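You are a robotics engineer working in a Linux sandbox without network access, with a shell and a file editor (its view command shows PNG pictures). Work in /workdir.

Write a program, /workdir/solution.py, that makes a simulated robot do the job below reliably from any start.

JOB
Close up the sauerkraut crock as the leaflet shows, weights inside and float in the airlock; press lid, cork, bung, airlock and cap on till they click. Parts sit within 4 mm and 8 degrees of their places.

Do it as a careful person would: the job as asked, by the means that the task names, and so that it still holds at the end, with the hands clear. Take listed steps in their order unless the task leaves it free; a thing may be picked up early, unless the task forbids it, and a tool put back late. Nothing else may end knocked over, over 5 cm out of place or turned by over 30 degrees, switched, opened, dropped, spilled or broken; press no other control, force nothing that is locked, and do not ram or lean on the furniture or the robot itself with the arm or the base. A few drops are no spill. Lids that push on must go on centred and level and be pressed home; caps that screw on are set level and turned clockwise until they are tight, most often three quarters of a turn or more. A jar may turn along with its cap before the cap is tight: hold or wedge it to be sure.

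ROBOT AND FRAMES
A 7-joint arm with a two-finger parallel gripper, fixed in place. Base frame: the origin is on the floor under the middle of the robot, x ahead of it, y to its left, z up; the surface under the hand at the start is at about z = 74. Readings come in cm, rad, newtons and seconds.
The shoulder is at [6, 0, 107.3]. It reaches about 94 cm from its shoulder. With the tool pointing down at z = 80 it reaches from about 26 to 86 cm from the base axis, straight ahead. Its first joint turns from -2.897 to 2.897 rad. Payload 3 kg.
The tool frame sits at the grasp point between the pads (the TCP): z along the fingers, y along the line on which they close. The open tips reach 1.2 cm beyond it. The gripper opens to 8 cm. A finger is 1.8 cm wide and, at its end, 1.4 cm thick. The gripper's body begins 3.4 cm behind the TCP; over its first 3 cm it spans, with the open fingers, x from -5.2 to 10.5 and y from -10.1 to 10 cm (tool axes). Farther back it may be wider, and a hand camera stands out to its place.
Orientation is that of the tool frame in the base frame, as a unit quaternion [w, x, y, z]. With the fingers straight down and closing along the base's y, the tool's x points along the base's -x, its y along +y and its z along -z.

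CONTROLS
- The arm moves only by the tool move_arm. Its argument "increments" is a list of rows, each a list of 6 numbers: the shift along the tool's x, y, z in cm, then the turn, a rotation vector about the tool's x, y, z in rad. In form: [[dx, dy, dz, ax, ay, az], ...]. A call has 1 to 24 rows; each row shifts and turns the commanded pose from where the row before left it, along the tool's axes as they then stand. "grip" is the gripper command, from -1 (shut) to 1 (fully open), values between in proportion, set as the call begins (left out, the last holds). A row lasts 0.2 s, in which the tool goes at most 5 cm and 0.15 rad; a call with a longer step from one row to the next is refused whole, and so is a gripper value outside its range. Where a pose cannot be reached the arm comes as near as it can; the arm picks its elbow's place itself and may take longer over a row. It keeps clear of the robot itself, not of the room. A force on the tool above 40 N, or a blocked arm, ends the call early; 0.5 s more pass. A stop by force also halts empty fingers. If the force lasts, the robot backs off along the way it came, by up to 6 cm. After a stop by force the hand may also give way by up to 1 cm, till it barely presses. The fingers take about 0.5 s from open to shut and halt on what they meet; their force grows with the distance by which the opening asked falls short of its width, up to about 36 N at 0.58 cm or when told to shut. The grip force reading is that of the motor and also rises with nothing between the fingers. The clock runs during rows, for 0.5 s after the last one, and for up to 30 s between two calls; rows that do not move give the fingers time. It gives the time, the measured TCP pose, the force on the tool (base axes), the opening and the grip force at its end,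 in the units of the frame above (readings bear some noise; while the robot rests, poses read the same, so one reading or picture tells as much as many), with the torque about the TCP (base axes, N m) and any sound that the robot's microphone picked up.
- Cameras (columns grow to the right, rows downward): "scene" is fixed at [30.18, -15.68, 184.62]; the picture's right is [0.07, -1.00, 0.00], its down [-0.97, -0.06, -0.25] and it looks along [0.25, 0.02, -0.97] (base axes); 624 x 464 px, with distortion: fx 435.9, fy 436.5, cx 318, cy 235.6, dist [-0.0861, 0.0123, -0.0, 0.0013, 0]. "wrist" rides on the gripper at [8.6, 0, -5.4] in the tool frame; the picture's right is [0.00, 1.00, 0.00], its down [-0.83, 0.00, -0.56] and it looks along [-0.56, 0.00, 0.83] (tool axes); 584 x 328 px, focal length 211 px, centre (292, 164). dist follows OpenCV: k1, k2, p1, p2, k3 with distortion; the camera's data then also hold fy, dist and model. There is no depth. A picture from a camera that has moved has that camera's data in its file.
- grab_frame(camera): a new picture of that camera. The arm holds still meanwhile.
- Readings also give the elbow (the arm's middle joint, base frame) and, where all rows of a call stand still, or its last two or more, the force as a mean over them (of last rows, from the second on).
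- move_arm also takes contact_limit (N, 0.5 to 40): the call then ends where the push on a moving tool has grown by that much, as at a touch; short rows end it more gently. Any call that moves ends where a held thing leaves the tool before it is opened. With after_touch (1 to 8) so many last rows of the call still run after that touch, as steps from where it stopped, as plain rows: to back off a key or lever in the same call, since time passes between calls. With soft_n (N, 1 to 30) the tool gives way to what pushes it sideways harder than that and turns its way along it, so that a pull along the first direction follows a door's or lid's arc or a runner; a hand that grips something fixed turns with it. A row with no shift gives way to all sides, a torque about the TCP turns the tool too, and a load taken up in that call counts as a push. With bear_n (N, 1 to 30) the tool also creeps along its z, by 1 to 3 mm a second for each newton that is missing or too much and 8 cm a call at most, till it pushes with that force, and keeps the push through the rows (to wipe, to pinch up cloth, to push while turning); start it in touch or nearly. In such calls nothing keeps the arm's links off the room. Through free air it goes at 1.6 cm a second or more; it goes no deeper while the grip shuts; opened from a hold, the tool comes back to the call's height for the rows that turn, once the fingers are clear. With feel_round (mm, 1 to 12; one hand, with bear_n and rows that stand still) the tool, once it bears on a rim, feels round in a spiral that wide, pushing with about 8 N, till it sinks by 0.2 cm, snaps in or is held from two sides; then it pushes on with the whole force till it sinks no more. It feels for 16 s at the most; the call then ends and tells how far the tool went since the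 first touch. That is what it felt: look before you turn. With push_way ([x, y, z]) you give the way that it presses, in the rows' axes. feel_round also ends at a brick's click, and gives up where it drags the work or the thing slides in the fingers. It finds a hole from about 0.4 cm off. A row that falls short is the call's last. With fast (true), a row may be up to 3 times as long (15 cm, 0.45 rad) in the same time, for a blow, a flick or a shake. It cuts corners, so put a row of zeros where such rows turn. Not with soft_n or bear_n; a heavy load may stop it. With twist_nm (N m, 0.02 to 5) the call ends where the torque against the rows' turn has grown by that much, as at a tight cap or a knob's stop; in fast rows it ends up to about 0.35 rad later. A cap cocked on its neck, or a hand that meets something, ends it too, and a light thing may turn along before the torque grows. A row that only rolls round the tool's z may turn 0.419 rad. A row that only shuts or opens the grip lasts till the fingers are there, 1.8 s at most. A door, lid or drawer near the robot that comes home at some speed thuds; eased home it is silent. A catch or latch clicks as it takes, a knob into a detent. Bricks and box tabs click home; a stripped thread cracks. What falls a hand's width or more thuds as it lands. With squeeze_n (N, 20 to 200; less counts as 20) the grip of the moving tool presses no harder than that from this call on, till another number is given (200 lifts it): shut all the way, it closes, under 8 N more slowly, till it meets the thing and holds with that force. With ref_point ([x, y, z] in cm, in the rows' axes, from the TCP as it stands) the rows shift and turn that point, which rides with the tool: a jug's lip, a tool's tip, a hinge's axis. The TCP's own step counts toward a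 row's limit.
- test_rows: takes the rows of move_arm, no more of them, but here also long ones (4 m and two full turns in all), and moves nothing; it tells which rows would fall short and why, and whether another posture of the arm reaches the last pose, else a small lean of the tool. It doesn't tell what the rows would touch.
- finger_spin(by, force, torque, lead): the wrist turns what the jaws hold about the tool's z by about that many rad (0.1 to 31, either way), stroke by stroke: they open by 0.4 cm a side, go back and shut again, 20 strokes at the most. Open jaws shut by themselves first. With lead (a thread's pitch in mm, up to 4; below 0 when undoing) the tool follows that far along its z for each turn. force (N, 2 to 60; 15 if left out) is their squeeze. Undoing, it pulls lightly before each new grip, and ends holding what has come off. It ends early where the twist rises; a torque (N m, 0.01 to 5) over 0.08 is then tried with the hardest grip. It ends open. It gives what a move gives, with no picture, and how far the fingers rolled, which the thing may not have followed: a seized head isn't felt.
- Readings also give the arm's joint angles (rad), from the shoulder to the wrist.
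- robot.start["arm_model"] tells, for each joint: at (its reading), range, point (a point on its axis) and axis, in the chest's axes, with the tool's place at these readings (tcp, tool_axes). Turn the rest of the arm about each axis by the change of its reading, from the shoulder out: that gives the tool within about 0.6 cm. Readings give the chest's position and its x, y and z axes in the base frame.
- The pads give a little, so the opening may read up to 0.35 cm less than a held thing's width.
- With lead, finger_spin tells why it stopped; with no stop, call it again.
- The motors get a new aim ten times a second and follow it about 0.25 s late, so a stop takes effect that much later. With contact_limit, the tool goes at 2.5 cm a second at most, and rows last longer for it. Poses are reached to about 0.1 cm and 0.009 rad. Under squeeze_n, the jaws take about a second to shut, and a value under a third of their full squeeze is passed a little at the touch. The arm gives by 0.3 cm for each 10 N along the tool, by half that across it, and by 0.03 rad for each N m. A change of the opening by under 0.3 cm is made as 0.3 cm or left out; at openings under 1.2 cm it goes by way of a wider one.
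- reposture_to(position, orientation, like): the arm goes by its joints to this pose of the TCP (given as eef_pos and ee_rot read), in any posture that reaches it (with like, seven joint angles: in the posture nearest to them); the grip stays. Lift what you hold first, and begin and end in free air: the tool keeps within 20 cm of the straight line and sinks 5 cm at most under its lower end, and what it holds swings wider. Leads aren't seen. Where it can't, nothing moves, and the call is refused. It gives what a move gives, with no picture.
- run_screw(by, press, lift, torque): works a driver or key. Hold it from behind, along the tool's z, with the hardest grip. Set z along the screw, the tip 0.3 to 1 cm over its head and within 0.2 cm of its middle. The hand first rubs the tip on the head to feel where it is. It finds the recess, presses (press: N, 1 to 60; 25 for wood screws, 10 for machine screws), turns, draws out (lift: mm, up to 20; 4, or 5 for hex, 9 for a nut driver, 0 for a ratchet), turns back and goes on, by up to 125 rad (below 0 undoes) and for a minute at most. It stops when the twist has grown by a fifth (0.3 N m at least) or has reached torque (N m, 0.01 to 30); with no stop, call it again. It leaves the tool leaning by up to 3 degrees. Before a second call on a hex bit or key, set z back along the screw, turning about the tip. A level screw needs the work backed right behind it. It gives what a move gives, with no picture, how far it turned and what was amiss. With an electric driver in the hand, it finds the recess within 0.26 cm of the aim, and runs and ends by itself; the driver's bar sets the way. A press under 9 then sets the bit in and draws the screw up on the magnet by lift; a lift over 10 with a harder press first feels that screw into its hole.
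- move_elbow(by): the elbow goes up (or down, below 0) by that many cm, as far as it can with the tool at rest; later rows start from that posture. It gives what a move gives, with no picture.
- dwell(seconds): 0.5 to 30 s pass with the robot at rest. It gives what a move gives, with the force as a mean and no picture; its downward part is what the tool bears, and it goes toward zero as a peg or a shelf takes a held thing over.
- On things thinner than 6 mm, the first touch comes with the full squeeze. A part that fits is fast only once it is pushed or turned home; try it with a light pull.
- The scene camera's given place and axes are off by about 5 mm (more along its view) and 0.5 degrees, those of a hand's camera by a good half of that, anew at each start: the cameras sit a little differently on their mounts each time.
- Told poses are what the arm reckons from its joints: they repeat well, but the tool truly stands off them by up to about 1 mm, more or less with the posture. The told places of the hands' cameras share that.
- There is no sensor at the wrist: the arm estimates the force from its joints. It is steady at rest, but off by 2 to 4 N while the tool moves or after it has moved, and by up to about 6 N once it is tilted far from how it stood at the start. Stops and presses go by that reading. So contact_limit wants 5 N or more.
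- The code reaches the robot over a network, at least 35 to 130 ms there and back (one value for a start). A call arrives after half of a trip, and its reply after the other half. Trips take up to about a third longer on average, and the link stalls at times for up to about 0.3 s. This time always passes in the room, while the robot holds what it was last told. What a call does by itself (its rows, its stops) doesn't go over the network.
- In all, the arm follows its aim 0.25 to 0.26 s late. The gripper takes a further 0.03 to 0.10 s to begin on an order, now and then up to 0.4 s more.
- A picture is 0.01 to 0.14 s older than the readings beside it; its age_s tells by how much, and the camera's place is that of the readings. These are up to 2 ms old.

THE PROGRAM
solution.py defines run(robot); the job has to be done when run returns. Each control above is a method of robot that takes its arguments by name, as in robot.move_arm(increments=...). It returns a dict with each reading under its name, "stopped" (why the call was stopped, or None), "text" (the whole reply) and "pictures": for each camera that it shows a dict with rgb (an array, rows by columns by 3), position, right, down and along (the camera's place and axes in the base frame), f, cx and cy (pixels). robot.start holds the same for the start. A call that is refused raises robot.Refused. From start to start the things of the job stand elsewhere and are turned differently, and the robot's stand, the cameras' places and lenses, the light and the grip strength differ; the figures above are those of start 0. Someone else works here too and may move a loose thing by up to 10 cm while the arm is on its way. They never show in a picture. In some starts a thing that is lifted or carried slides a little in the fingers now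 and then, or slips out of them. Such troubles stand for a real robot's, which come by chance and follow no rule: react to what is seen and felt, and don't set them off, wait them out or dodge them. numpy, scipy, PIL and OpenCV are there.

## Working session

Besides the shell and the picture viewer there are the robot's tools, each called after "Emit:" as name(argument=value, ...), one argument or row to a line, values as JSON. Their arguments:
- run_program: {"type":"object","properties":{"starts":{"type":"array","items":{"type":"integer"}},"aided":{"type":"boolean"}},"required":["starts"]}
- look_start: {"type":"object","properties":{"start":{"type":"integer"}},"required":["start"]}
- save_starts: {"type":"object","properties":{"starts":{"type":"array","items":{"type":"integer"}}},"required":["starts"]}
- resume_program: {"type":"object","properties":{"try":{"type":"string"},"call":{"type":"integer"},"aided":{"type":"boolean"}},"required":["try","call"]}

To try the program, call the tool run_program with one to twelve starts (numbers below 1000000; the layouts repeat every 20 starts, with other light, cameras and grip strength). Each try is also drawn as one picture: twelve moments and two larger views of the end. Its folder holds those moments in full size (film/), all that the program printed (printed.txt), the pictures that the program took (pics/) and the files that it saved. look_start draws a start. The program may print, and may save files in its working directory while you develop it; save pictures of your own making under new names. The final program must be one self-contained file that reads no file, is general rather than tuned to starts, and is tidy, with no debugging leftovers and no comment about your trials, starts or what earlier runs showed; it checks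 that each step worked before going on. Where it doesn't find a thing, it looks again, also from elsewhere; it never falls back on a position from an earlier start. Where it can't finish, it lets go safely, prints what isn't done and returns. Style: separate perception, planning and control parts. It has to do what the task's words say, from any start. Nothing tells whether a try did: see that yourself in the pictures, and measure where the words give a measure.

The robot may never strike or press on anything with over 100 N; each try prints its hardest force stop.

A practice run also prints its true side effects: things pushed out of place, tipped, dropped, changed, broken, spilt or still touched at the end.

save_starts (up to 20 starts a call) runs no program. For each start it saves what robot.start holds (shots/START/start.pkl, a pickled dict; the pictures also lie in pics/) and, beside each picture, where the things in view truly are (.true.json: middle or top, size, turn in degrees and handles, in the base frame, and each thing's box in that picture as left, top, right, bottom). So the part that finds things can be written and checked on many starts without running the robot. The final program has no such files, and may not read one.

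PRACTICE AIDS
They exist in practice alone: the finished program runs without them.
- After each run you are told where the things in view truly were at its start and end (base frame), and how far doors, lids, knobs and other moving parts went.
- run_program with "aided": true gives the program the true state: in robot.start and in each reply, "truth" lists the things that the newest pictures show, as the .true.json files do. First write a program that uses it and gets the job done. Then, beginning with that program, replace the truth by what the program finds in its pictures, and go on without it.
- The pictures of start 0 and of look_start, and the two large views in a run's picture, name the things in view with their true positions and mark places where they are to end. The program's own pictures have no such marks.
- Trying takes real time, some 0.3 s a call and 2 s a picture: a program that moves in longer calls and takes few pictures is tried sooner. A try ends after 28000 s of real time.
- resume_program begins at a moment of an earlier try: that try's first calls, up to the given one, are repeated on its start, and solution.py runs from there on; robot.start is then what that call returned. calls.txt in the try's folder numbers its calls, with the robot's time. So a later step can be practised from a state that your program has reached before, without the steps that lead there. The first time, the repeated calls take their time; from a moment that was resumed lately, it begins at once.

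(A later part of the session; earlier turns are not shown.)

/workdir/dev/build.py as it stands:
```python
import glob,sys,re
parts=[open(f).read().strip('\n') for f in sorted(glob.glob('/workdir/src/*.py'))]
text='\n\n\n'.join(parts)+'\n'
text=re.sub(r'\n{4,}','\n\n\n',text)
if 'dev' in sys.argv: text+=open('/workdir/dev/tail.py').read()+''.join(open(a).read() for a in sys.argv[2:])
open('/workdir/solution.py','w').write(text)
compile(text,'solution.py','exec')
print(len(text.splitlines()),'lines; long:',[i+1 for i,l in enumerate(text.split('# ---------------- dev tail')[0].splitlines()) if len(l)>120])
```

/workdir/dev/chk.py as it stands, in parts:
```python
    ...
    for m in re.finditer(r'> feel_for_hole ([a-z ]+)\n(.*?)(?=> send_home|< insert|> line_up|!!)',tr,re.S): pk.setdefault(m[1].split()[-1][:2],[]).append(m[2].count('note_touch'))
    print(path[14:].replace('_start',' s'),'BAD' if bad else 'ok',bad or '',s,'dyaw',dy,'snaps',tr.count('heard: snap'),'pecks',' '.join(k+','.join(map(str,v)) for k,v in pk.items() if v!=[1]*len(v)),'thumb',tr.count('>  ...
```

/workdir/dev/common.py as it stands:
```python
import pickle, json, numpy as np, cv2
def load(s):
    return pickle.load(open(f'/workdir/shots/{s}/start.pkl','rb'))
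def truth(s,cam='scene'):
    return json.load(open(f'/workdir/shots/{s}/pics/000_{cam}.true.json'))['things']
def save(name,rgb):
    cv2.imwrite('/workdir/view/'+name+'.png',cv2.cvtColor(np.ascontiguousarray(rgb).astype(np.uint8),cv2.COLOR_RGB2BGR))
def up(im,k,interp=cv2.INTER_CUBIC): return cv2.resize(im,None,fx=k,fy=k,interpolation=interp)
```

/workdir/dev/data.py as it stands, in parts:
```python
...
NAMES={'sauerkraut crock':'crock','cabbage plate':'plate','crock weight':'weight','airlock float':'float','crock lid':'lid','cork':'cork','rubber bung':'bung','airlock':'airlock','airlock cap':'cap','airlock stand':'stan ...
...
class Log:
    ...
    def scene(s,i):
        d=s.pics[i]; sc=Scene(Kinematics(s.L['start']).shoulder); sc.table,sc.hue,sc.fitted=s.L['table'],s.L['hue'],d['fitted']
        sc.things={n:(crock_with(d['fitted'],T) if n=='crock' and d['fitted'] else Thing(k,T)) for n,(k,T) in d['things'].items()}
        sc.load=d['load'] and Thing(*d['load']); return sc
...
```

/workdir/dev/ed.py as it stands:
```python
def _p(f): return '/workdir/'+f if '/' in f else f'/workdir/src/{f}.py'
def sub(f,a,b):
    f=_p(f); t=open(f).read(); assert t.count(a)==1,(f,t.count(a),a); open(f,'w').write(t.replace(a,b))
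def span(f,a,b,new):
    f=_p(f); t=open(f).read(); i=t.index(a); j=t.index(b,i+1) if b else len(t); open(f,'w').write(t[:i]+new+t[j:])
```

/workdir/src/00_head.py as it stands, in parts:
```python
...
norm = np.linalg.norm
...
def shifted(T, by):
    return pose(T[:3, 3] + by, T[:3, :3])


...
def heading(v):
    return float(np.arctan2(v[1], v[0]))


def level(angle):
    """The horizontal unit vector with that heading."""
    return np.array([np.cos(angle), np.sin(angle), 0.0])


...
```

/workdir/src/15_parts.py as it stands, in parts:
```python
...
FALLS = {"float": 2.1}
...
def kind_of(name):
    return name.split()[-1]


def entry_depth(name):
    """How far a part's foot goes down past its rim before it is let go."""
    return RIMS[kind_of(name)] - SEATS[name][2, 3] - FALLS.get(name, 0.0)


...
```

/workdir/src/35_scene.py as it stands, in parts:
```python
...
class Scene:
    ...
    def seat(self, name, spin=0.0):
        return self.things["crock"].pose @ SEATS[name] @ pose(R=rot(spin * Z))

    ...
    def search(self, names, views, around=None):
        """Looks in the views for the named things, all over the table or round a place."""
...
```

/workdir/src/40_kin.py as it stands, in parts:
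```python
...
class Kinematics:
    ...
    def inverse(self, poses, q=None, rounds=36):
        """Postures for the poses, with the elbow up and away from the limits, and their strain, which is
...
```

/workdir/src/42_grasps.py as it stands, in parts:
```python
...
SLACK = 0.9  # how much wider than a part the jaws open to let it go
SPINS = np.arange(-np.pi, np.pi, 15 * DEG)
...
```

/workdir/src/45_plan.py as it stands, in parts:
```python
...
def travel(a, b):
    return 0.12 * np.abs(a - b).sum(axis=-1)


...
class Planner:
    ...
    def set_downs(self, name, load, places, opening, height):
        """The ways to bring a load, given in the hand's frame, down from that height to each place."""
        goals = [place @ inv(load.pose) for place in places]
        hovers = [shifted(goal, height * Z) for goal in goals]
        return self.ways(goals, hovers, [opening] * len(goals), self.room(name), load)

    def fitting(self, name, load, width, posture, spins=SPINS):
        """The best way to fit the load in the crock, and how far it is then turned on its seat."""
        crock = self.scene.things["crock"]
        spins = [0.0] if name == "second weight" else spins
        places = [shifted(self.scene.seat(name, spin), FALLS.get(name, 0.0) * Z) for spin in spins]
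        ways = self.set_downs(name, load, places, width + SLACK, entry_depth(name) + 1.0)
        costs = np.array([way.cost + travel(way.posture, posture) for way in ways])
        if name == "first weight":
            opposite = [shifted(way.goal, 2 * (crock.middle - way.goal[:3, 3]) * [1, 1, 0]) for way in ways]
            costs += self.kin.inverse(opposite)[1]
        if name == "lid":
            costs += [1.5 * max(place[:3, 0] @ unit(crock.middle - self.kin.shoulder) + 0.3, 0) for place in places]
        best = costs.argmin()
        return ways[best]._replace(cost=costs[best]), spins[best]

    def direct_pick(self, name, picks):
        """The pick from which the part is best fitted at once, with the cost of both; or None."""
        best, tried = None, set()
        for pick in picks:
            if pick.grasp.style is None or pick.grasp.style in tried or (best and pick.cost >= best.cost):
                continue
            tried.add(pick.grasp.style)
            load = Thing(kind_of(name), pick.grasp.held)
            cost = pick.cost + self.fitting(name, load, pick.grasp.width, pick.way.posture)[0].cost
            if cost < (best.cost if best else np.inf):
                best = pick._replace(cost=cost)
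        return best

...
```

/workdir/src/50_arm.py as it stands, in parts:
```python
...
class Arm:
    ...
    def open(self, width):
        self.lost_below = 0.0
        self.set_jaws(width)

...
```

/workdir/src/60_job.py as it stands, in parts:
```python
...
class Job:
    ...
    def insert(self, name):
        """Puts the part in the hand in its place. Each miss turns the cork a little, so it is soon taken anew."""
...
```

```bash
cd /workdir && cat > /tmp/e.py <<'E'
import sys; sys.path.insert(0,'/workdir/dev')
from ed import *
span('45_plan','    def fitting(self','    def direct_pick','''    def fitting(self, name, load, width, posture):
        """The best way to fit the load in the crock, and how far it is then turned on its seat. The leaflet has
        the lid's small collar over the seam between the weights; the cork is easier to fit on the near side."""
        crock = self.scene.things["crock"]
        spins = [0.0] if name == "second weight" else SPINS
        places = [shifted(self.scene.seat(name, spin), FALLS.get(name, 0.0) * Z) for spin in spins]
        ways = self.set_downs(name, load, places, width + SLACK, entry_depth(name) + 1.0)
        costs = np.array([way.cost + travel(way.posture, posture) for way in ways])
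        outward = np.array(places)[:, :3, 0] @ level(heading(crock.middle - self.kin.shoulder))
        if name == "first weight":
            opposite = [shifted(way.goal, 2 * (crock.middle - way.goal[:3, 3]) * [1, 1, 0]) for way in ways]
            costs += self.kin.inverse(opposite)[1] + 3 * np.maximum(0.5 - np.abs(outward), 0)
        if name == "lid":
            costs += 3 * np.maximum(outward + 0.3, 0) + 20 * (np.abs(np.sin(spins)) > 0.1)
        best = costs.argmin()
        return ways[best]._replace(cost=costs[best]), spins[best]

''')
sub('dev/chk.py',"'dyaw',dy,","'dyaw',dy,'seam',((last['lid'][3]-last['w1'][3]+90)%180-90) if 'w1' in last and 'lid' in last else None,")
E
python /tmp/e.py && grep -n "fitting(" src/*.py && python dev/build.py dev && grep -h "locate_on_seat first" runs/033*/trace.txt | cut -c20-150 | head -5
```

```text
src/45_plan.py:128:    def fitting(self, name, load, width, posture):
src/45_plan.py:153:            cost = pick.cost + self.fitting(name, load, pick.grasp.width, pick.way.posture)[0].cost
src/60_job.py:226:            way, spin = self.planner.fitting(name, scene.load, arm.opening, arm.posture)
2182 lines; long: []
 locate_on_seat first weight (0s) True at [53.49 -6.22 82.58] err [-0.01 -0.12  0.08] tilt 0.8/0 yaw 105/105.0 off [-0.04  0.01  0.
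 locate_on_seat first weight (0s) True at [67.62 -3.25 82.48] err [ 0.02 -0.05 -0.02] tilt 1.2/0 yaw -60/-61.0 off [-0.   -0.    0.
 locate_on_seat first weight (0s) True at [55.02 -1.45 82.52] err [ 0.02 -0.05  0.02] tilt 0.1/0 yaw -150/-150.0 off [0.11 0.05 0.2
 locate_on_seat first weight (0s) True at [59.01 -5.09 82.53] err [0.11 0.01 0.03] tilt 0.7/0 yaw -121/-120.0 off [0.03 0.09 0.13] 
 locate_on_seat first weight (0s) True at [57.78 37.08 82.56] err [0.18 0.08 0.06] tilt 1.4/0 yaw -135/-135.0 off [0.13 0.05 0.08] 
```

Emit:
run_program(
  starts=[74,75,76,77,78,79,80,81,82,83,84,85],
  aided=true,
)

```text
start 74: the program ran to its end; ended at 720 s after 437 calls; force stops 0; side effects: none; picture: runs/034_start74/film.png
truly, at the start (base frame, cm): sauerkraut crock middle [84.5, 10.5, 80.0], turned -90.0 degrees; cabbage plate middle [45.3, -18.5, 76.1], turned -168.0 degrees; crock weight middle [59.6, -49.6, 75.6], turned 135.0 degrees; crock weight middle [74.0, -24.6, 75.6], turned 83.0 degrees; airlock float middle [58.3, 11.5, 75.5], turned -123.0 degrees; crock lid middle [53.8, -1.3, 75.8], turned -175.0 degrees; cork middle [47.6, 14.3, 74.9], turned -123.0 degrees; rubber bung middle [52.8, 34.4, 75.5], turned 70.0 degrees; airlock middle [85.1, 23.5, 75.8], turned -93.0 degrees; airlock cap middle [70.5, 13.3, 74.6], turned -147.0 degrees
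truly, at the end (base frame, cm): sauerkraut crock middle [84.5, 10.5, 80.0], turned -90.0 degrees; airlock float middle [84.4, 10.7, 94.1], turned 47.0 degrees; crock lid middle [84.5, 10.5, 87.0], turned -179.0 degrees; cork middle [79.6, 10.5, 88.4], turned 152.0 degrees; rubber bung middle [84.5, 10.5, 88.8], turned -61.0 degrees; airlock middle [84.5, 10.5, 92.5], turned -121.0 degrees; airlock cap middle [84.5, 10.5, 96.3], turned -147.0 degrees; airlock stand middle [72.0, 26.0, 75.3], turned -90.0 degrees
The bung: it slipped out of the fingers.
The crock is closed.
calls 437 pics 71 clock 719.5

start 75: the program ran to its end; ended at 621 s after 392 calls; force stops 0; side effects: kc airlock on the floor; picture: runs/034_start75/film.png
truly, at the start (base frame, cm): sauerkraut crock middle [58.7, 37.5, 80.0], turned -45.0 degrees; cabbage plate middle [67.7, 22.8, 76.1], turned 27.0 degrees; crock weight middle [74.5, 7.3, 75.6], turned 18.0 degrees; crock weight middle [78.8, 37.4, 75.6], turned 145.0 degrees; airlock float middle [18.7, 45.5, 75.5], turned -141.0 degrees; crock lid middle [44.9, 52.7, 75.8], turned -152.0 degrees; cork middle [22.6, 65.0, 74.9], turned -130.0 degrees; rubber bung middle [25.2, 53.7, 75.5], turned 119.0 degrees; airlock middle [66.4, 58.0, 75.8], turned 2.0 degrees; airlock cap middle [32.9, 61.5, 74.6], turned 98.0 degrees
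truly, at the end (base frame, cm): sauerkraut crock middle [58.7, 37.5, 80.0], turned -45.0 degrees; airlock float middle [18.7, 45.5, 75.5], turned -141.0 degrees; crock lid middle [58.7, 37.5, 87.0], turned -134.0 degrees; cork middle [55.3, 34.0, 88.4], turned 172.0 degrees; rubber bung middle [58.7, 37.5, 88.8], turned 90.0 degrees; airlock middle [29.6, -45.3, 1.8], turned 4.0 degrees; airlock cap middle [32.9, 61.5, 74.6], turned 98.0 degrees
The plate: it slipped out of the fingers.
The airlock: it slipped out of the fingers.
Stopped: the airlock is nowhere to be seen. Not fitted: airlock, float, cap.
calls 392 pics 76 clock 621.3

start 76: the program ran to its end; ended at 617 s after 410 calls; force stops 0; side effects: none; picture: runs/034_start76/film.png
truly, at the start (base frame, cm): sauerkraut crock middle [64.8, -10.2, 80.0], turned -91.0 degrees; cabbage plate middle [57.0, -27.9, 76.1], turned -79.0 degrees; crock weight middle [63.3, -45.8, 75.6], turned 39.0 degrees; crock weight middle [72.8, -31.6, 75.6], turned -75.0 degrees; airlock float middle [64.4, 37.8, 75.5], turned -76.0 degrees; crock lid middle [71.3, 7.6, 75.8], turned 2.0 degrees; cork middle [57.1, 6.4, 74.9], turned 178.0 degrees; rubber bung middle [58.9, 33.1, 75.5], turned -103.0 degrees; airlock middle [83.9, 19.7, 75.8], turned 87.0 degrees; airlock cap middle [43.0, 5.5, 74.6], turned -144.0 degrees
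truly, at the end (base frame, cm): sauerkraut crock middle [64.8, -10.2, 80.0], turned -91.0 degrees; airlock float middle [64.7, -10.3, 94.1], turned -121.0 degrees; crock lid middle [64.8, -10.2, 87.0], turned -135.0 degrees; cork middle [61.3, -13.7, 88.4], turned -142.0 degrees; rubber bung middle [64.8, -10.2, 88.8], turned -148.0 degrees; airlock middle [64.8, -10.2, 92.5], turned -67.0 degrees; airlock cap middle [64.8, -10.2, 96.3], turned -177.0 degrees; leaflet middle [92.5, -31.3, 87.3], turned -83.0 degrees; airlock stand middle [72.0, 26.0, 75.3], turned -90.0 degrees
The cap: it has moved.
The crock is closed.
calls 410 pics 69 clock 617.1

start 77: the program ran to its end; ended at 650 s after 421 calls; force stops 0; side effects: none; picture: runs/034_start77/film.png
truly, at the start (base frame, cm): sauerkraut crock middle [59.8, -1.3, 80.0], turned 107.0 degrees; cabbage plate middle [62.3, -40.4, 76.1], turned 136.0 degrees; crock weight middle [76.6, -38.8, 75.6], turned -90.0 degrees; crock weight middle [71.4, -22.7, 75.6], turned -89.0 degrees; airlock float middle [83.1, -0.2, 75.5], turned -128.0 degrees; crock lid middle [51.8, 36.9, 75.8], turned 23.0 degrees; cork middle [44.7, 11.4, 74.9], turned 101.0 degrees; rubber bung middle [65.6, 25.9, 75.5], turned -94.0 degrees; airlock middle [78.5, -9.9, 75.8], turned 42.0 degrees; airlock cap middle [84.9, 8.7, 74.6], turned 57.0 degrees
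truly, at the end (base frame, cm): sauerkraut crock middle [59.8, -1.3, 80.0], turned 107.0 degrees; crock lid middle [59.8, -1.3, 87.0], turned 118.0 degrees; cork middle [57.5, 3.0, 88.4], turned 132.0 degrees; rubber bung middle [59.8, -1.3, 88.8], turned -122.0 degrees; airlock middle [59.8, -1.3, 92.5], turned -89.0 degrees; airlock cap middle [59.8, -1.3, 96.3], turned 57.0 degrees
The airlock: it slipped out of the fingers.
The crock is closed.
calls 421 pics 69 clock 650.2

start 78: the program ran to its end; ended at 619 s after 413 calls; force stops 1, the hardest at 40 N; side effects: none; picture: runs/034_start78/film.png
truly, at the start (base frame, cm): sauerkraut crock middle [64.7, -5.0, 80.0], turned 88.0 degrees; cabbage plate middle [43.0, -1.3, 76.1], turned -56.0 degrees; crock weight middle [67.7, -40.9, 75.6], turned -74.0 degrees; crock weight middle [41.7, -22.1, 75.6], turned -153.0 degrees; airlock float middle [56.9, 31.3, 75.5], turned 51.0 degrees; crock lid middle [79.4, 14.1, 75.8], turned -95.0 degrees; cork middle [60.1, 43.7, 74.9], turned 124.0 degrees; rubber bung middle [58.0, 24.4, 75.5], turned 51.0 degrees; airlock middle [42.0, 32.5, 75.8], turned -140.0 degrees; airlock cap middle [76.4, 42.5, 74.6], turned 144.0 degrees
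truly, at the end (base frame, cm): crock lid middle [64.7, -5.0, 87.0], turned 134.0 degrees; cork middle [61.3, -1.5, 88.4], turned 96.0 degrees; airlock cap middle [64.7, -5.0, 96.3], turned 98.0 degrees; leaflet middle [93.9, -19.0, 87.3], turned -91.0 degrees; airlock stand middle [72.0, 31.0, 75.3], turned -90.0 degrees
The lid: it has moved.
The lid: it slipped out of the fingers.
The crock is closed.
calls 413 pics 70 clock 618.6

start 79: the program ran to its end; ended at 752 s after 430 calls; force stops 0; side effects: none; picture: runs/034_start79/film.png
truly, at the start (base frame, cm): sauerkraut crock middle [67.5, -12.9, 80.0], turned 7.0 degrees; cabbage plate middle [50.8, -35.0, 76.1], turned 75.0 degrees; crock weight middle [69.2, -48.1, 75.6], turned -152.0 degrees; crock weight middle [51.7, -18.3, 75.6], turned -104.0 degrees; airlock float middle [46.1, 5.6, 75.5], turned 18.0 degrees; crock lid middle [84.0, 17.4, 75.8], turned -88.0 degrees; cork middle [55.1, -4.9, 74.9], turned -74.0 degrees; rubber bung middle [36.7, 19.0, 75.5], turned -2.0 degrees; airlock middle [64.7, -0.8, 75.8], turned -94.0 degrees; airlock cap middle [80.7, 34.6, 74.6], turned 172.0 degrees
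truly, at the end (base frame, cm): sauerkraut crock middle [67.5, -12.9, 80.0], turned 7.0 degrees; crock lid middle [67.5, -12.9, 87.0], turned -135.0 degrees; cork middle [64.0, -16.4, 88.4], turned -133.0 degrees; airlock middle [67.5, -12.9, 92.5], turned 84.0 degrees; airlock cap middle [67.5, -12.9, 96.3], turned 125.0 degrees; leaflet middle [93.2, -16.6, 87.3], turned -91.0 degrees
The airlock: it slipped out of the fingers.
The crock is closed.
calls 430 pics 70 clock 752.0

start 80: the program ran to its end; ended at 608 s after 424 calls; force stops 0; side effects: none; picture: runs/034_start80/film.png
truly, at the start (base frame, cm): sauerkraut crock middle [44.9, -11.8, 80.0], turned -174.0 degrees; cabbage plate middle [66.7, -22.7, 76.1], turned -179.0 degrees; crock weight middle [53.0, -42.1, 75.6], turned 24.0 degrees; crock weight middle [84.9, -1.8, 75.6], turned -61.0 degrees; airlock float middle [63.8, 32.9, 75.5], turned 179.0 degrees; crock lid middle [66.4, 7.0, 75.8], turned -91.0 degrees; cork middle [78.4, 15.8, 74.9], turned -17.0 degrees; rubber bung middle [54.0, 11.8, 75.5], turned 134.0 degrees; airlock middle [91.8, 13.9, 75.8], turned 124.0 degrees; airlock cap middle [44.5, 10.3, 74.6], turned 118.0 degrees
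truly, at the end (base frame, cm): sauerkraut crock middle [44.9, -11.8, 80.0], turned -174.0 degrees; crock lid middle [44.9, -11.8, 87.0], turned 165.0 degrees; cork middle [40.2, -10.6, 88.4], turned -125.0 degrees; airlock cap middle [44.9, -11.8, 96.3], turned 93.0 degrees
The first weight: the fingers missed it.
The airlock: it slipped out of the fingers.
The crock is closed.
calls 424 pics 73 clock 607.6

start 81: the program ran to its end; ended at 712 s after 433 calls; force stops 0; side effects: none; picture: runs/034_start81/film.png
truly, at the start (base frame, cm): sauerkraut crock middle [46.3, 53.5, 80.0], turned -45.0 degrees; cabbage plate middle [40.7, 34.9, 76.1], turned 125.0 degrees; crock weight middle [65.3, 22.3, 75.6], turned -64.0 degrees; crock weight middle [63.4, 43.6, 75.6], turned -67.0 degrees; airlock float middle [14.7, 45.1, 75.5], turned 94.0 degrees; crock lid middle [27.5, 47.5, 75.8], turned 135.0 degrees; cork middle [1.8, 69.2, 74.9], turned -88.0 degrees; rubber bung middle [3.9, 57.4, 75.5], turned 133.0 degrees; airlock middle [58.3, 71.1, 75.8], turned 32.0 degrees; airlock cap middle [11.0, 83.9, 74.6], turned -19.0 degrees
truly, at the end (base frame, cm): crock lid middle [46.3, 53.5, 87.0], turned 180.0 degrees; cork middle [41.4, 53.5, 88.4], turned 132.0 degrees; airlock cap middle [46.3, 53.5, 96.3], turned -49.0 degrees
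The crock is closed.
calls 433 pics 69 clock 712.2

start 82: the program ran to its end; ended at 524 s after 365 calls; force stops 0; side effects: none; picture: runs/034_start82/film.png
truly, at the start (base frame, cm): sauerkraut crock middle [56.5, -5.4, 80.0], turned 98.0 degrees; cabbage plate middle [49.0, -26.0, 76.1], turned -153.0 degrees; crock weight middle [69.5, -35.2, 75.6], turned -38.0 degrees; crock weight middle [75.5, -12.1, 75.6], turned 107.0 degrees; airlock float middle [75.0, 24.6, 75.5], turned 104.0 degrees; crock lid middle [60.8, 14.4, 75.8], turned -163.0 degrees; cork middle [62.4, 32.0, 74.9], turned -156.0 degrees; rubber bung middle [74.4, 9.3, 75.5], turned 70.0 degrees; airlock middle [57.3, 40.9, 75.8], turned -72.0 degrees; airlock cap middle [46.3, 18.9, 74.6], turned 32.0 degrees
truly, at the end (base frame, cm): crock lid middle [56.5, -5.4, 87.0], turned 165.0 degrees; cork middle [51.7, -4.2, 88.4], turned 107.0 degrees; rubber bung middle [56.5, -5.4, 88.8], turned 54.0 degrees; airlock middle [56.5, -5.4, 92.5], turned 37.0 degrees; airlock cap middle [56.5, -5.4, 96.3], turned -1.0 degrees
The crock is closed.
calls 365 pics 65 clock 523.9

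start 83: the program ran to its end; ended at 616 s after 425 calls; force stops 0; side effects: none; picture: runs/034_start83/film.png
truly, at the start (base frame, cm): sauerkraut crock middle [64.9, -4.7, 80.0], turned -103.0 degrees; cabbage plate middle [45.2, -16.3, 76.1], turned -35.0 degrees; crock weight middle [71.2, -40.2, 75.6], turned 173.0 degrees; crock weight middle [72.3, -27.9, 75.6], turned -82.0 degrees; airlock float middle [51.2, 9.8, 75.5], turned -71.0 degrees; crock lid middle [66.6, 14.5, 75.8], turned -98.0 degrees; cork middle [47.8, 20.2, 74.9], turned -163.0 degrees; rubber bung middle [88.5, 20.1, 75.5], turned -149.0 degrees; airlock middle [55.6, 31.9, 75.8], turned -16.0 degrees; airlock cap middle [74.1, 42.1, 74.6], turned -132.0 degrees
truly, at the end (base frame, cm): sauerkraut crock middle [64.9, -4.7, 80.0], turned -103.0 degrees; airlock float middle [65.1, -4.6, 94.1], turned -86.0 degrees; crock lid middle [64.9, -4.7, 87.0], turned 120.0 degrees; cork middle [62.5, -0.5, 88.4], turned 91.0 degrees; rubber bung middle [64.9, -4.7, 88.8], turned 166.0 degrees; airlock middle [64.9, -4.7, 92.5], turned 113.0 degrees; airlock cap middle [64.9, -4.7, 96.3], turned -163.0 degrees; leaflet middle [90.9, -23.1, 87.3], turned -84.0 degrees
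The cork: it doesn't go in.
The crock is closed.
calls 425 pics 71 clock 615.8

start 84: the program ran to its end; ended at 704 s after 471 calls; force stops 0; side effects: none; picture: runs/034_start84/film.png
truly, at the start (base frame, cm): sauerkraut crock middle [53.4, 1.2, 80.0], turned 7.0 degrees; cabbage plate middle [53.7, -17.5, 76.1], turned -118.0 degrees; crock weight middle [65.8, -36.9, 75.6], turned 174.0 degrees; crock weight middle [74.1, -11.7, 75.6], turned -114.0 degrees; airlock float middle [76.1, 9.6, 75.5], turned -93.0 degrees; crock lid middle [63.9, 27.1, 75.8], turned -89.0 degrees; cork middle [67.8, 9.8, 74.9], turned 23.0 degrees; rubber bung middle [44.0, 40.8, 75.5], turned -19.0 degrees; airlock middle [42.9, 15.2, 75.8], turned -178.0 degrees; airlock cap middle [59.0, 48.4, 74.6], turned -179.0 degrees
truly, at the end (base frame, cm): sauerkraut crock middle [53.4, 1.2, 80.0], turned 7.0 degrees; crock lid middle [53.4, 1.2, 87.0], turned -150.0 degrees; cork middle [49.2, -1.3, 88.4], turned -128.0 degrees; airlock middle [53.4, 1.2, 92.5], turned 139.0 degrees; airlock cap middle [53.4, 1.2, 96.3], turned 135.0 degrees
The second weight: the fingers missed it.
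The crock is closed.
calls 471 pics 75 clock 703.5

start 85: the program ran to its end; ended at 554 s after 363 calls; force stops 0; side effects: none; picture: runs/034_start85/film.png
truly, at the start (base frame, cm): sauerkraut crock middle [56.2, -3.6, 80.0], turned -90.0 degrees; cabbage plate middle [51.9, -26.6, 76.1], turned 76.0 degrees; crock weight middle [60.0, -43.1, 75.6], turned -152.0 degrees; crock weight middle [70.8, -17.9, 75.6], turned 84.0 degrees; airlock float middle [63.4, 32.2, 75.5], turned 156.0 degrees; crock lid middle [59.9, 17.6, 75.8], turned -92.0 degrees; cork middle [45.9, 37.3, 74.9], turned 175.0 degrees; rubber bung middle [46.4, 21.2, 75.5], turned 66.0 degrees; airlock middle [74.9, 3.5, 75.8], turned 26.0 degrees; airlock cap middle [72.6, 46.6, 74.6], turned 28.0 degrees
truly, at the end (base frame, cm): sauerkraut crock middle [56.2, -3.6, 80.0], turned -90.0 degrees; crock lid middle [56.2, -3.6, 87.0], turned -134.0 degrees; cork middle [52.8, -7.1, 88.4], turned -74.0 degrees; rubber bung middle [56.2, -3.6, 88.8], turned 41.0 degrees; airlock middle [56.2, -3.6, 92.5], turned 67.0 degrees; airlock cap middle [56.2, -3.6, 96.3], turned -16.0 degrees
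The crock is closed.
calls 363 pics 64 clock 553.7
```

```bash
cd /workdir/dev && python chk.py 034; awk '/> fit airlock/,0' ../runs/034_start75/trace.txt | grep -vE "^ *[0-9]+ +[0-9.]+ +(pic|< search)|NONE" | cut -c1-220 | head -50
```

```text
034 s74 ok  al0 bg0 ck0 cp0 fl2 lid0 pl1 w1-0 w2-0 dyaw 0.0 seam 1.0 snaps 5 pecks  thumb 1 park 1
034 s75 BAD ['fl', 'al', 'cp'] al878/-907t90 bg0 ck-0 cp352/-217 fl408/-186 lid0 pl0 w1-1 w21 dyaw 0.0 seam 1.0 snaps 3 pecks  thumb 1 park 1
034 s76 ok  al0 bg0 ck0 cp0 fl1 lid0 pl1 w1-0 w2-0 dyaw -1.0 seam 0.0 snaps 5 pecks  thumb 1 park 1
034 s77 ok  al0 bg0 ck-0 cp0 fl0 lid0 pl0 w13 w2-2 dyaw -1.0 seam -1.0 snaps 5 pecks  thumb 1 park 1
034 s78 ok  al0 bg0 ck-0 cp0 fl0 lid0 pl1 w11 w2-0 dyaw 0.0 seam -1.0 snaps 5 pecks ai3 thumb 1 park 0
034 s79 ok  al0 bg0 ck0 cp0 fl0 lid0 pl1 w1-3 w21 dyaw 0.0 seam 0.0 snaps 5 pecks  thumb 1 park 1
034 s80 ok  al0 bg0 ck-0 cp0 fl1 lid0 pl1 w1-0 w21 dyaw 1.0 seam 0.0 snaps 5 pecks  thumb 1 park 0
034 s81 ok  al0 bg0 ck-0 cp0 fl2 lid0 pl1 w1-1 w2-0 dyaw 0.0 seam 0.0 snaps 5 pecks ai3 thumb 1 park 1
034 s82 ok  al0 bg0 ck0 cp0 fl0 lid0 pl0 w1-0 w2-0 dyaw 0.0 seam 0.0 snaps 5 pecks  thumb 1 park 0
034 s83 ok  al0 bg0 ck-1 cp0 fl2 lid0 pl1 w1-1 w2-0 dyaw 0.0 seam 0.0 snaps 5 pecks co4,1 thumb 1 park 0
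034 s84 ok  al0 bg0 ck-0 cp0 fl2 lid0 pl0 w1-1 w2-0 dyaw 0.0 seam 0.0 snaps 5 pecks ai7 thumb 1 park 2
034 s85 ok  al0 bg0 ck-0 cp0 fl1 lid0 pl1 w1-1 w2-0 dyaw -1.0 seam 1.0 snaps 5 pecks  thumb 1 park 0
 274  438.2 > fit airlock
 274  438.2   > fetch airlock
 274  438.2     > size_up airlock
 274  438.2       > watch airlock
 275  441.1         . repo 0  p [60.79 57.93 90.69] F [ 1.  0. -1.] w 3.36  
 277  442.2         < locate airlock (0s) True at [66.48 58.09 75.8 ] err [0.08 0.09 0.  ] tilt 90.0/90 yaw 92/2.0 sup [0.68] n [103]
 277  442.2         > check_neighbours airlock
 277  442.2       < picks airlock (7s) [4.04 4.17 4.68]
 277  442.2     < direct_pick airlock (0s) None
 277  442.2     > park airlock
 277  442.2       < picks airlock (0s) [0.2  0.21 0.28]
 277  442.2       < direct_pick airlock (0s) 1.8 [ 70. 180.]
 277  442.2       > take airlock
 278  451.2         . move 1 {'grip': 1.0} p [60.78 57.96 90.68] F [ 0.  1. -0.] w 7.98  
 279  452.6         . repo 0  p [61.95 57.42 92.8 ] F [ 2.  1. -1.] w 7.98  
 280  454.1         . repo 0  p [63.37 56.81 95.22] F [-0.  0.  2.] w 7.98  
 281  456.7         . move 10  p [64.78 58.34 81.43] F [ 2.  0. -1.] w 7.98  
 283  457.8         < locate airlock (0s) True at [66.45 58.08 75.8 ] err [0.05 0.08 0.  ] tilt 90.0/90 yaw 92/2.0 sup [0.68 0.78] n [103, 185]
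 284  460.8         . move 11 {'contact_limit': 8} p [66.24 59.43 76.51] F [2. 1. 2.] w 7.98  
 285  462.4         . move 5 {'contact_limit': 8} p [66.42 59.6  75.76] F [ 1. -0.  1.] w 7.98  
 286  463.8         . move 1 {'grip': -1.0, 'squeeze_n': 20} p [66.44 59.59 75.76] F [-0. -0.  1.] w 5.94  
 287  464.6         . move 1 {'grip': 0.41} p [66.44 59.59 75.76] F [ 0. -0.  1.] w 5.94  
 288  466.0         . move 4  p [66.47 59.55 77.2 ] F [ 1.  1. -2.] w 5.94  
 289  467.6         . move 5  p [64.79 58.32 81.5 ] F [ 2.  1. -1.] w 5.94  
 290  471.2         . move 15  p [63.26 56.92 95.56] F [-0.  2. -0.] w 5.91  
 290  471.2       > lay_down airlock
 291  473.4         . repo 0  p [66.46 41.47 99.69] F [-1.  2. -2.] w 5.88  
 292  475.4         . repo 0  p [ 64.7   26.67 103.25] F [ 2. -0. -1.] w 5.88  
 293  477.4         . repo 0  p [62.75 15.03 99.05] F [ 1.  1. -2.] w 5.88  
 294  479.3         . repo 0  p [58.27  5.21 95.59] F [ 1.  2. -1.] w 5.88  
 295  482.3         . move 12  p [58.33  5.22 77.77] F [1. 1. 0.] w 5.88  
 296  486.2         . move 16 {'contact_limit': 7} p [58.39  5.21 75.88] F [ 1.  2. -1.] w 5.88 STOP in row 16: the force on the tool changed by  
 297  487.6         . move 3 {'contact_limit': 7} p [58.37  5.22 75.85] F [-0.  3. -1.] w 5.88 STOP in row 3: the force on the tool changed by a 
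 297  487.6         > let_go airlock
 298  488.6           . move 1 {'grip': 1.0} p [58.37  5.22 75.85] F [-0.  2. -1.] w 7.98  
 299  490.4           . move 6  p [58.35  5.23 79.88] F [ 2.  1. -0.] w 7.98  
 300  492.4           . move 7  p [58.32  5.16 95.35] F [ 0. -0. -0.] w 7.98  
 300  492.4     > size_up airlock
 300  492.4       > watch airlock
 301  493.5         . repo 0  p [61.36  4.8  91.55] F [1. 1. 1.] w 7.98  
 303  494.6         < locate airlock (0s) True at [59.54  5.86 75.8 ] err [-0.06 -0.04  0.  ] tilt 90.0/90 yaw -155/115.0 sup [0.63] n [104]
 303  494.6         > check_neighbours airlock
 303  494.6       < picks airlock (0s) [0.19 0.2  0.28]
 303  494.6     < direct_pick airlock (0s) 2.0 [ 70. 180.]
 303  494.6     > take airlock
 304  497.0       . move 1 {'grip': 0.4} p [61.34  4.78 91.55] F [1. 1. 0.] w 5.6  
 305  498.6       . repo 0  p [59.28  5.64 93.27] F [2. 0. 0.] w 5.6  
 306  500.2       . repo 0  p [55.87  4.17 95.27] F [2. 0. 0.] w 5.6  
 307  502.8       . move 10  p [55.97  4.07 81.48] F [2. 2. 3.] w 5.6  
 309  503.9       < locate airlock (0s) True at [59.55  5.81 75.8 ] err [-0.05 -0.09  0.  ] tilt 90.0/90 yaw -155/115.0 sup [0.63 0.66] n [104, 136]
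```

View /workdir/runs/034_start75/film.png

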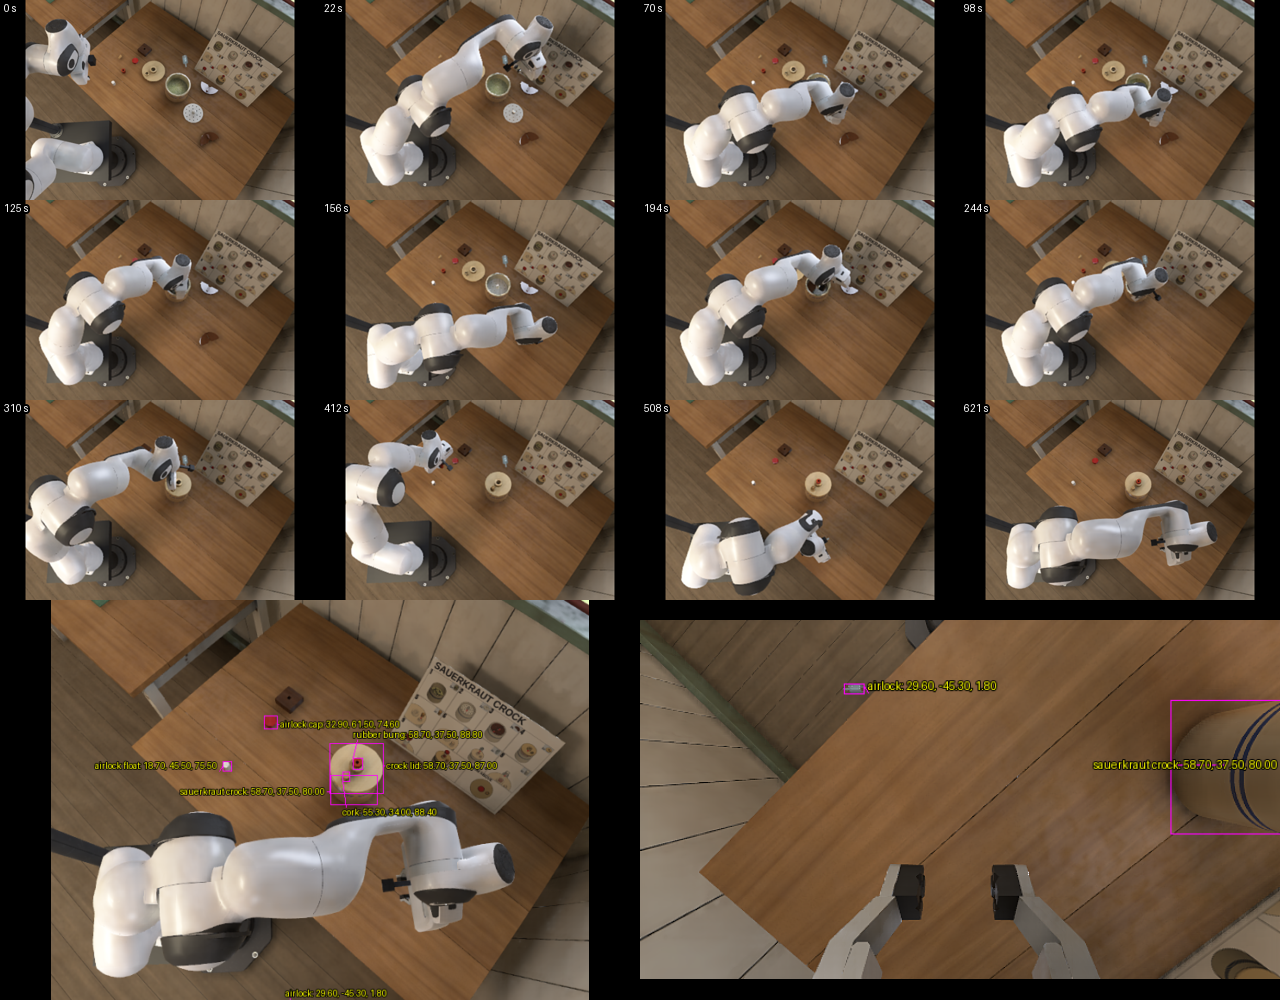

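```bash
cd /workdir/dev && awk '/> fit airlock/,0' ../runs/034_start75/trace.txt | grep -vE "^ *[0-9]+ +[0-9.]+ +(pic|< search)|NONE" | cut -c1-220 | sed -n 51,70p; cat > v.py <<'E'
import sys,re; sys.path.insert(0,'/workdir/dev')
from data import *
L=Log('034_start75'); print(L.L['table'])
for i,d in enumerate(L.pics):
    if d['call']>305:
        print(d['call'],[(t['centre'],t['tilt']) for t in d['truth'] if t['name']=='airlock'])
    if d['call']>330: break
# all slips: where the hand was, where the part came to rest
for p in sorted(glob.glob('/workdir/runs/03*_start*')):
    T=open(p+'/trace.txt').read().splitlines(); L=None; name=None
    for k,l in enumerate(T):
        m=re.search(r'> take ([a-z ]+)',l)
        if m: name=m[1]; t0=float(l.split()[1])
        if '!! Setback it slipped' in l and '!!' not in T[k-1]:
            L=L or Log(p); call=int(l.split()[0])
            pos=[np.array(re.search(r' p \[([^\]]*)\]',x)[1].split(),float) for x in T[:k] if ' p [' in x][-2:]
            kind=[x for x in T[:k] if ' p [' in x][-1].split()[3]
            rest=None
            for d in L.pics:
                if d['call']>call:
                    c=[t for t in d['truth'] if NAMES.get(t['name'])==kind_of(name)]
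                    if c: rest=min(c,key=lambda t:norm(pos[1]-t['centre'])); break
            print(p[-11:],name,kind,pos[0].round(),pos[1].round(),'->',rest and (np.round(rest['centre']),rest['tilt']),'d %.0f'%min(norm((q-rest['centre'])[:2]) for q in np.linspace(*pos,20)) if rest else '')
E
python v.py
```

```text
 310  506.9       . move 11 {'contact_limit': 8} p [57.51  4.87 76.44] F [ 0.  1. -1.] w 5.6  
 311  508.5       . move 5 {'contact_limit': 8} p [57.82  4.97 75.81] F [1. 2. 1.] w 5.6  
 312  509.9       . move 1 {'grip': -1.0, 'squeeze_n': 20} p [57.82  4.96 75.82] F [2. 1. 1.] w 3.5  
 313  510.7       . move 1 {'grip': -0.2} p [57.82  4.97 75.82] F [2. 1. 1.] w 3.5  
 314  512.0       . move 4  p [57.8   4.95 77.31] F [2. 1. 1.] w 3.5  
 315  513.6       . move 5  p [55.9   4.19 81.39] F [ 1. -2. -1.] w 3.5  
 316  514.6       . move 2  p [55.9   4.16 82.87] F [ 2.  2. -1.] w 3.5  
 316  514.6   > insert airlock
 316  514.6     > line_up airlock
 318  515.7       < follow_load (0s) True held [-5.56  0.08  2.09] at [57.65  5.02 82.79] err [-0.05 -0.08 -0.01] tilt 89.7/90 yaw -95/116.0 sup 0.72
 319  518.3       . repo 0  p [56.07  4.4  97.89] F [ 0.  0. -0.] w 3.14 STOP  thing left the tool; the commanded pose is  ['heard: thud']
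 319  518.3       !! Setback it slipped out of the fingers
 319  518.3     !! Setback it slipped out of the fingers
 319  518.3   !! Setback it slipped out of the fingers
 319  518.3 > recover airlock
 320  519.1   . move 1  p [56.1   4.34 99.82] F [ 3.  2. -2.] w 3.14  ['heard: thud, thud']
 320  519.1   > seek airlock
 321  520.7     . repo 0  p [57.75  5.01 99.39] F [1. 0. 0.] w 3.14  
 324  524.8     . repo 0  p [60.8  15.97 96.53] F [ 1. -1.  0.] w 3.14  
 327  530.5     . repo 0  p [56.76 12.46 97.26] F [1. 2. 1.] w 3.14  
[[ 68.8   91.61]
 [ 60.4   99.21]
 [ 28.8   99.21]
 [ 20.8   92.41]
 [-14.8   56.01]
 [  9.2   31.61]
 [ 77.2  -35.59]
 [125.2   12.81]
 [125.2   35.21]]
309 [([59.6, 5.9, 75.8], 90)]
318 [([57.7, 5.1, 82.8], 90)]
323 [([29.6, -45.3, 1.8], 90)]
326 [([29.6, -45.3, 1.8], 90)]
330 [([29.6, -45.3, 1.8], 90)]
334 [([29.6, -45.3, 1.8], 90)]
030_start22 cap repo [47. 20. 82.] [52. 14. 91.] -> (array([50., 19., 75.]), 0) d 2
030_start25 first weight move [ 60. -43.  77.] [ 60. -43.  78.] -> (array([ 60., -43.,  76.]), 0) d 0
030_start31 second weight repo [ 73. -23.  84.] [ 73. -17.  90.] -> (array([68., -6., 82.]), 0) d 12
030_start31 airlock move [42. 40. 95.] [41. 39. 84.] -> (array([37., 48., 76.]), 90) d 9
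030_start31 airlock move [41. 40. 94.] [41. 40. 78.] -> (array([42., 40., 76.]), 90) d 1
030_start35 plate repo [52. 19. 94.] [55. 37. 93.] -> (array([67., 47., 76.]), 146) d 15
030_start35 lid move [44. 53. 83.] [44. 53. 90.] -> (array([44., 52., 76.]), 0) d 0
030_start36 cork repo [53. 24. 94.] [48. 32. 94.] -> (array([47., 30., 75.]), 85) d 2
031_start41 airlock move [54. 21. 77.] [52. 20. 81.] -> (array([46., 14., 76.]), 90) d 8
031_start41 airlock repo [50. 29. 96.] [51. 36. 99.] -> (array([60., 52., 76.]), 90) d 18
031_start49 cork repo [69. 21. 83.] [67. 20. 88.] -> (array([66., 22., 75.]), 85) d 3
032_start59 second weight move [ 69. -48.  77.] [ 69. -48.  78.] -> (array([ 69., -48.,  76.]), 0) d 0
032_start59 airlock repo [ 61.   7. 102.] [ 60.   8. 102.] -> (array([31., 16., 76.]), 90) d 30
033_start63 airlock move [56. 34. 78.] [55. 36. 82.] -> (array([55., 35., 76.]), 90) d 1
033_start68 plate move [ 68. -33.  83.] [ 68. -33.  84.] -> (array([ 68., -33.,  76.]), 0) d 0
033_start68 plate move [ 68. -33.  79.] [ 68. -33.  83.] -> (array([ 68., -33.,  76.]), 0) d 0
034_start74 bung repo [53. 34. 84.] [60. 31. 90.] -> (array([69., 35., 75.]), 87) d 10
034_start75 plate move [68. 23. 83.] [68. 23. 86.] -> (array([68., 23., 76.]), 0) d 0
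034_start75 airlock repo [56.  4. 83.] [56.  4. 98.] -> (array([ 30., -45.,   2.]), 90) d 56
034_start77 airlock move [ 49. -30.  77.] [ 48. -28.  81.] -> (array([ 42., -35.,  76.]), 90) d 9
034_start78 lid move [88. 15. 79.] [87. 14. 82.] -> (array([88., 15., 76.]), 0) d 0
034_start79 airlock move [55. 17. 77.] [53. 16. 81.] -> (array([54., 15., 76.]), 90) d 1
034_start80 airlock move [90. 13. 77.] [88. 11. 81.] -> (array([90., 13., 76.]), 90) d 0
```

```bash
cd /workdir/dev && cat > v.py <<'E'
import sys,re,glob,collections
import numpy as np
R=collections.defaultdict(list)
for p in sorted(glob.glob('/workdir/runs/03[34]_start*')):
    T=open(p+'/trace.txt').read().splitlines(); name=None; path=None
    for l in T:
        m=re.search(r'> take ([a-z ]+)',l)
        if m: name=m[1]; path=None
        if name and path is None and 'squeeze_n' in l: path=[]
        m=re.search(r' p \[([^\]]*)\]',l)
        if m and path is not None: path.append(np.array(m[1].split(),float))
        if path and ('> feel_for' in l or '> let_go' in l or '!!' in l):
            P=np.vstack([np.linspace(a,b,20) for a,b in zip(path,path[1:])]) if len(path)>1 else None
            if P is not None and '!!' not in l:
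                d=np.linalg.norm(np.diff(P,axis=0),axis=1); hi=P[1:,2]>88
                R[name.split()[-1]+(' park' if 'let_go' in l else '')].append((d.sum(),d[hi].sum()))
                if name=='airlock' and 'feel' in l: print(p[-2:],' '.join('(%d %d %d)'%tuple(q) for q in path[4:-2]))
            name=path=None
for k,v in R.items(): print(k,len(v),np.mean(v,0).round())
E
python v.py
```

```text
62 (59 40 82) (64 17 102) (55 -3 101) (56 -4 102) (56 -5 106) (56 -5 102) (56 -5 99)
63 (53 38 83) (53 38 101) (60 24 99) (64 10 99) (65 -3 99)
64 (46 29 82) (49 24 98) (52 6 99) (51 3 106) (53 1 99)
65 (73 7 95) (63 -3 97) (54 -8 100) (53 -3 100) (51 -3 103) (56 -3 99)
66 (34 57 82) (34 57 100) (56 37 101) (54 37 105) (55 39 99)
67 (70 41 87) (65 37 105) (70 10 99)
68 (49 20 83) (44 17 99) (49 11 103) (57 6 109) (63 -5 115) (70 -8 99)
69 (40 31 82) (55 24 91) (59 -4 101) (58 0 99) (60 0 100) (59 -6 99)
70 (30 45 82) (41 41 98) (53 31 100) (53 30 101) (52 31 105) (54 33 102) (58 30 99)
71 (37 39 83) (41 37 92) (56 22 97) (65 3 105) (67 -1 99)
72 (42 33 82) (42 33 100) (59 4 101) (56 5 102) (54 5 104) (58 7 99)
73 (71 42 83) (63 38 94) (51 31 99) (45 13 100) (42 -6 115) (55 -3 110) (65 -1 99)
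74 (47 -28 83) (59 -23 90) (70 -15 98) (83 10 99)
76 (79 18 83) (61 14 99) (53 3 102) (47 -2 115) (64 -11 99)
77 (39 -31 82) (45 -34 90) (49 -30 98) (58 -6 100) (54 -9 97) (55 -10 97) (58 -8 99) (59 -1 99)
78 (44 29 82) (44 29 98) (44 12 101) (48 1 106) (51 -8 115) (64 -5 99)
79 (50 14 82) (50 14 100) (61 1 101) (66 -15 101) (63 -16 97) (64 -16 98) (67 -12 99)
80 (85 10 82) (76 -2 93) (61 -11 100) (43 -14 100) (44 -11 106) (44 -11 99)
81 (52 19 82) (55 33 96) (49 49 99) (46 54 100) (46 53 99)
82 (59 40 82) (62 30 92) (61 18 100) (61 8 100) (58 0 100) (57 -3 106) (56 -5 99)
83 (55 36 83) (62 17 101) (61 0 101) (62 -2 106) (64 -3 99)
84 (46 29 82) (48 27 92) (54 18 98) (56 4 106) (55 0 100) (50 0 105) (53 1 99)
85 (72 7 95) (55 -5 101) (54 -3 102) (53 -3 104) (54 -3 101) (56 -3 99)
plate 24 [46. 35.]
weight 48 [51. 38.]
lid 24 [47. 36.]
cork 26 [69. 55.]
bung 24 [57. 45.]
airlock 23 [73. 60.]
float 23 [61. 50.]
cap 23 [66. 52.]
cork park 3 [76. 48.]
airlock park 10 [72. 46.]
weight park 1 [54. 26.]
cap park 1 [82. 16.]
```

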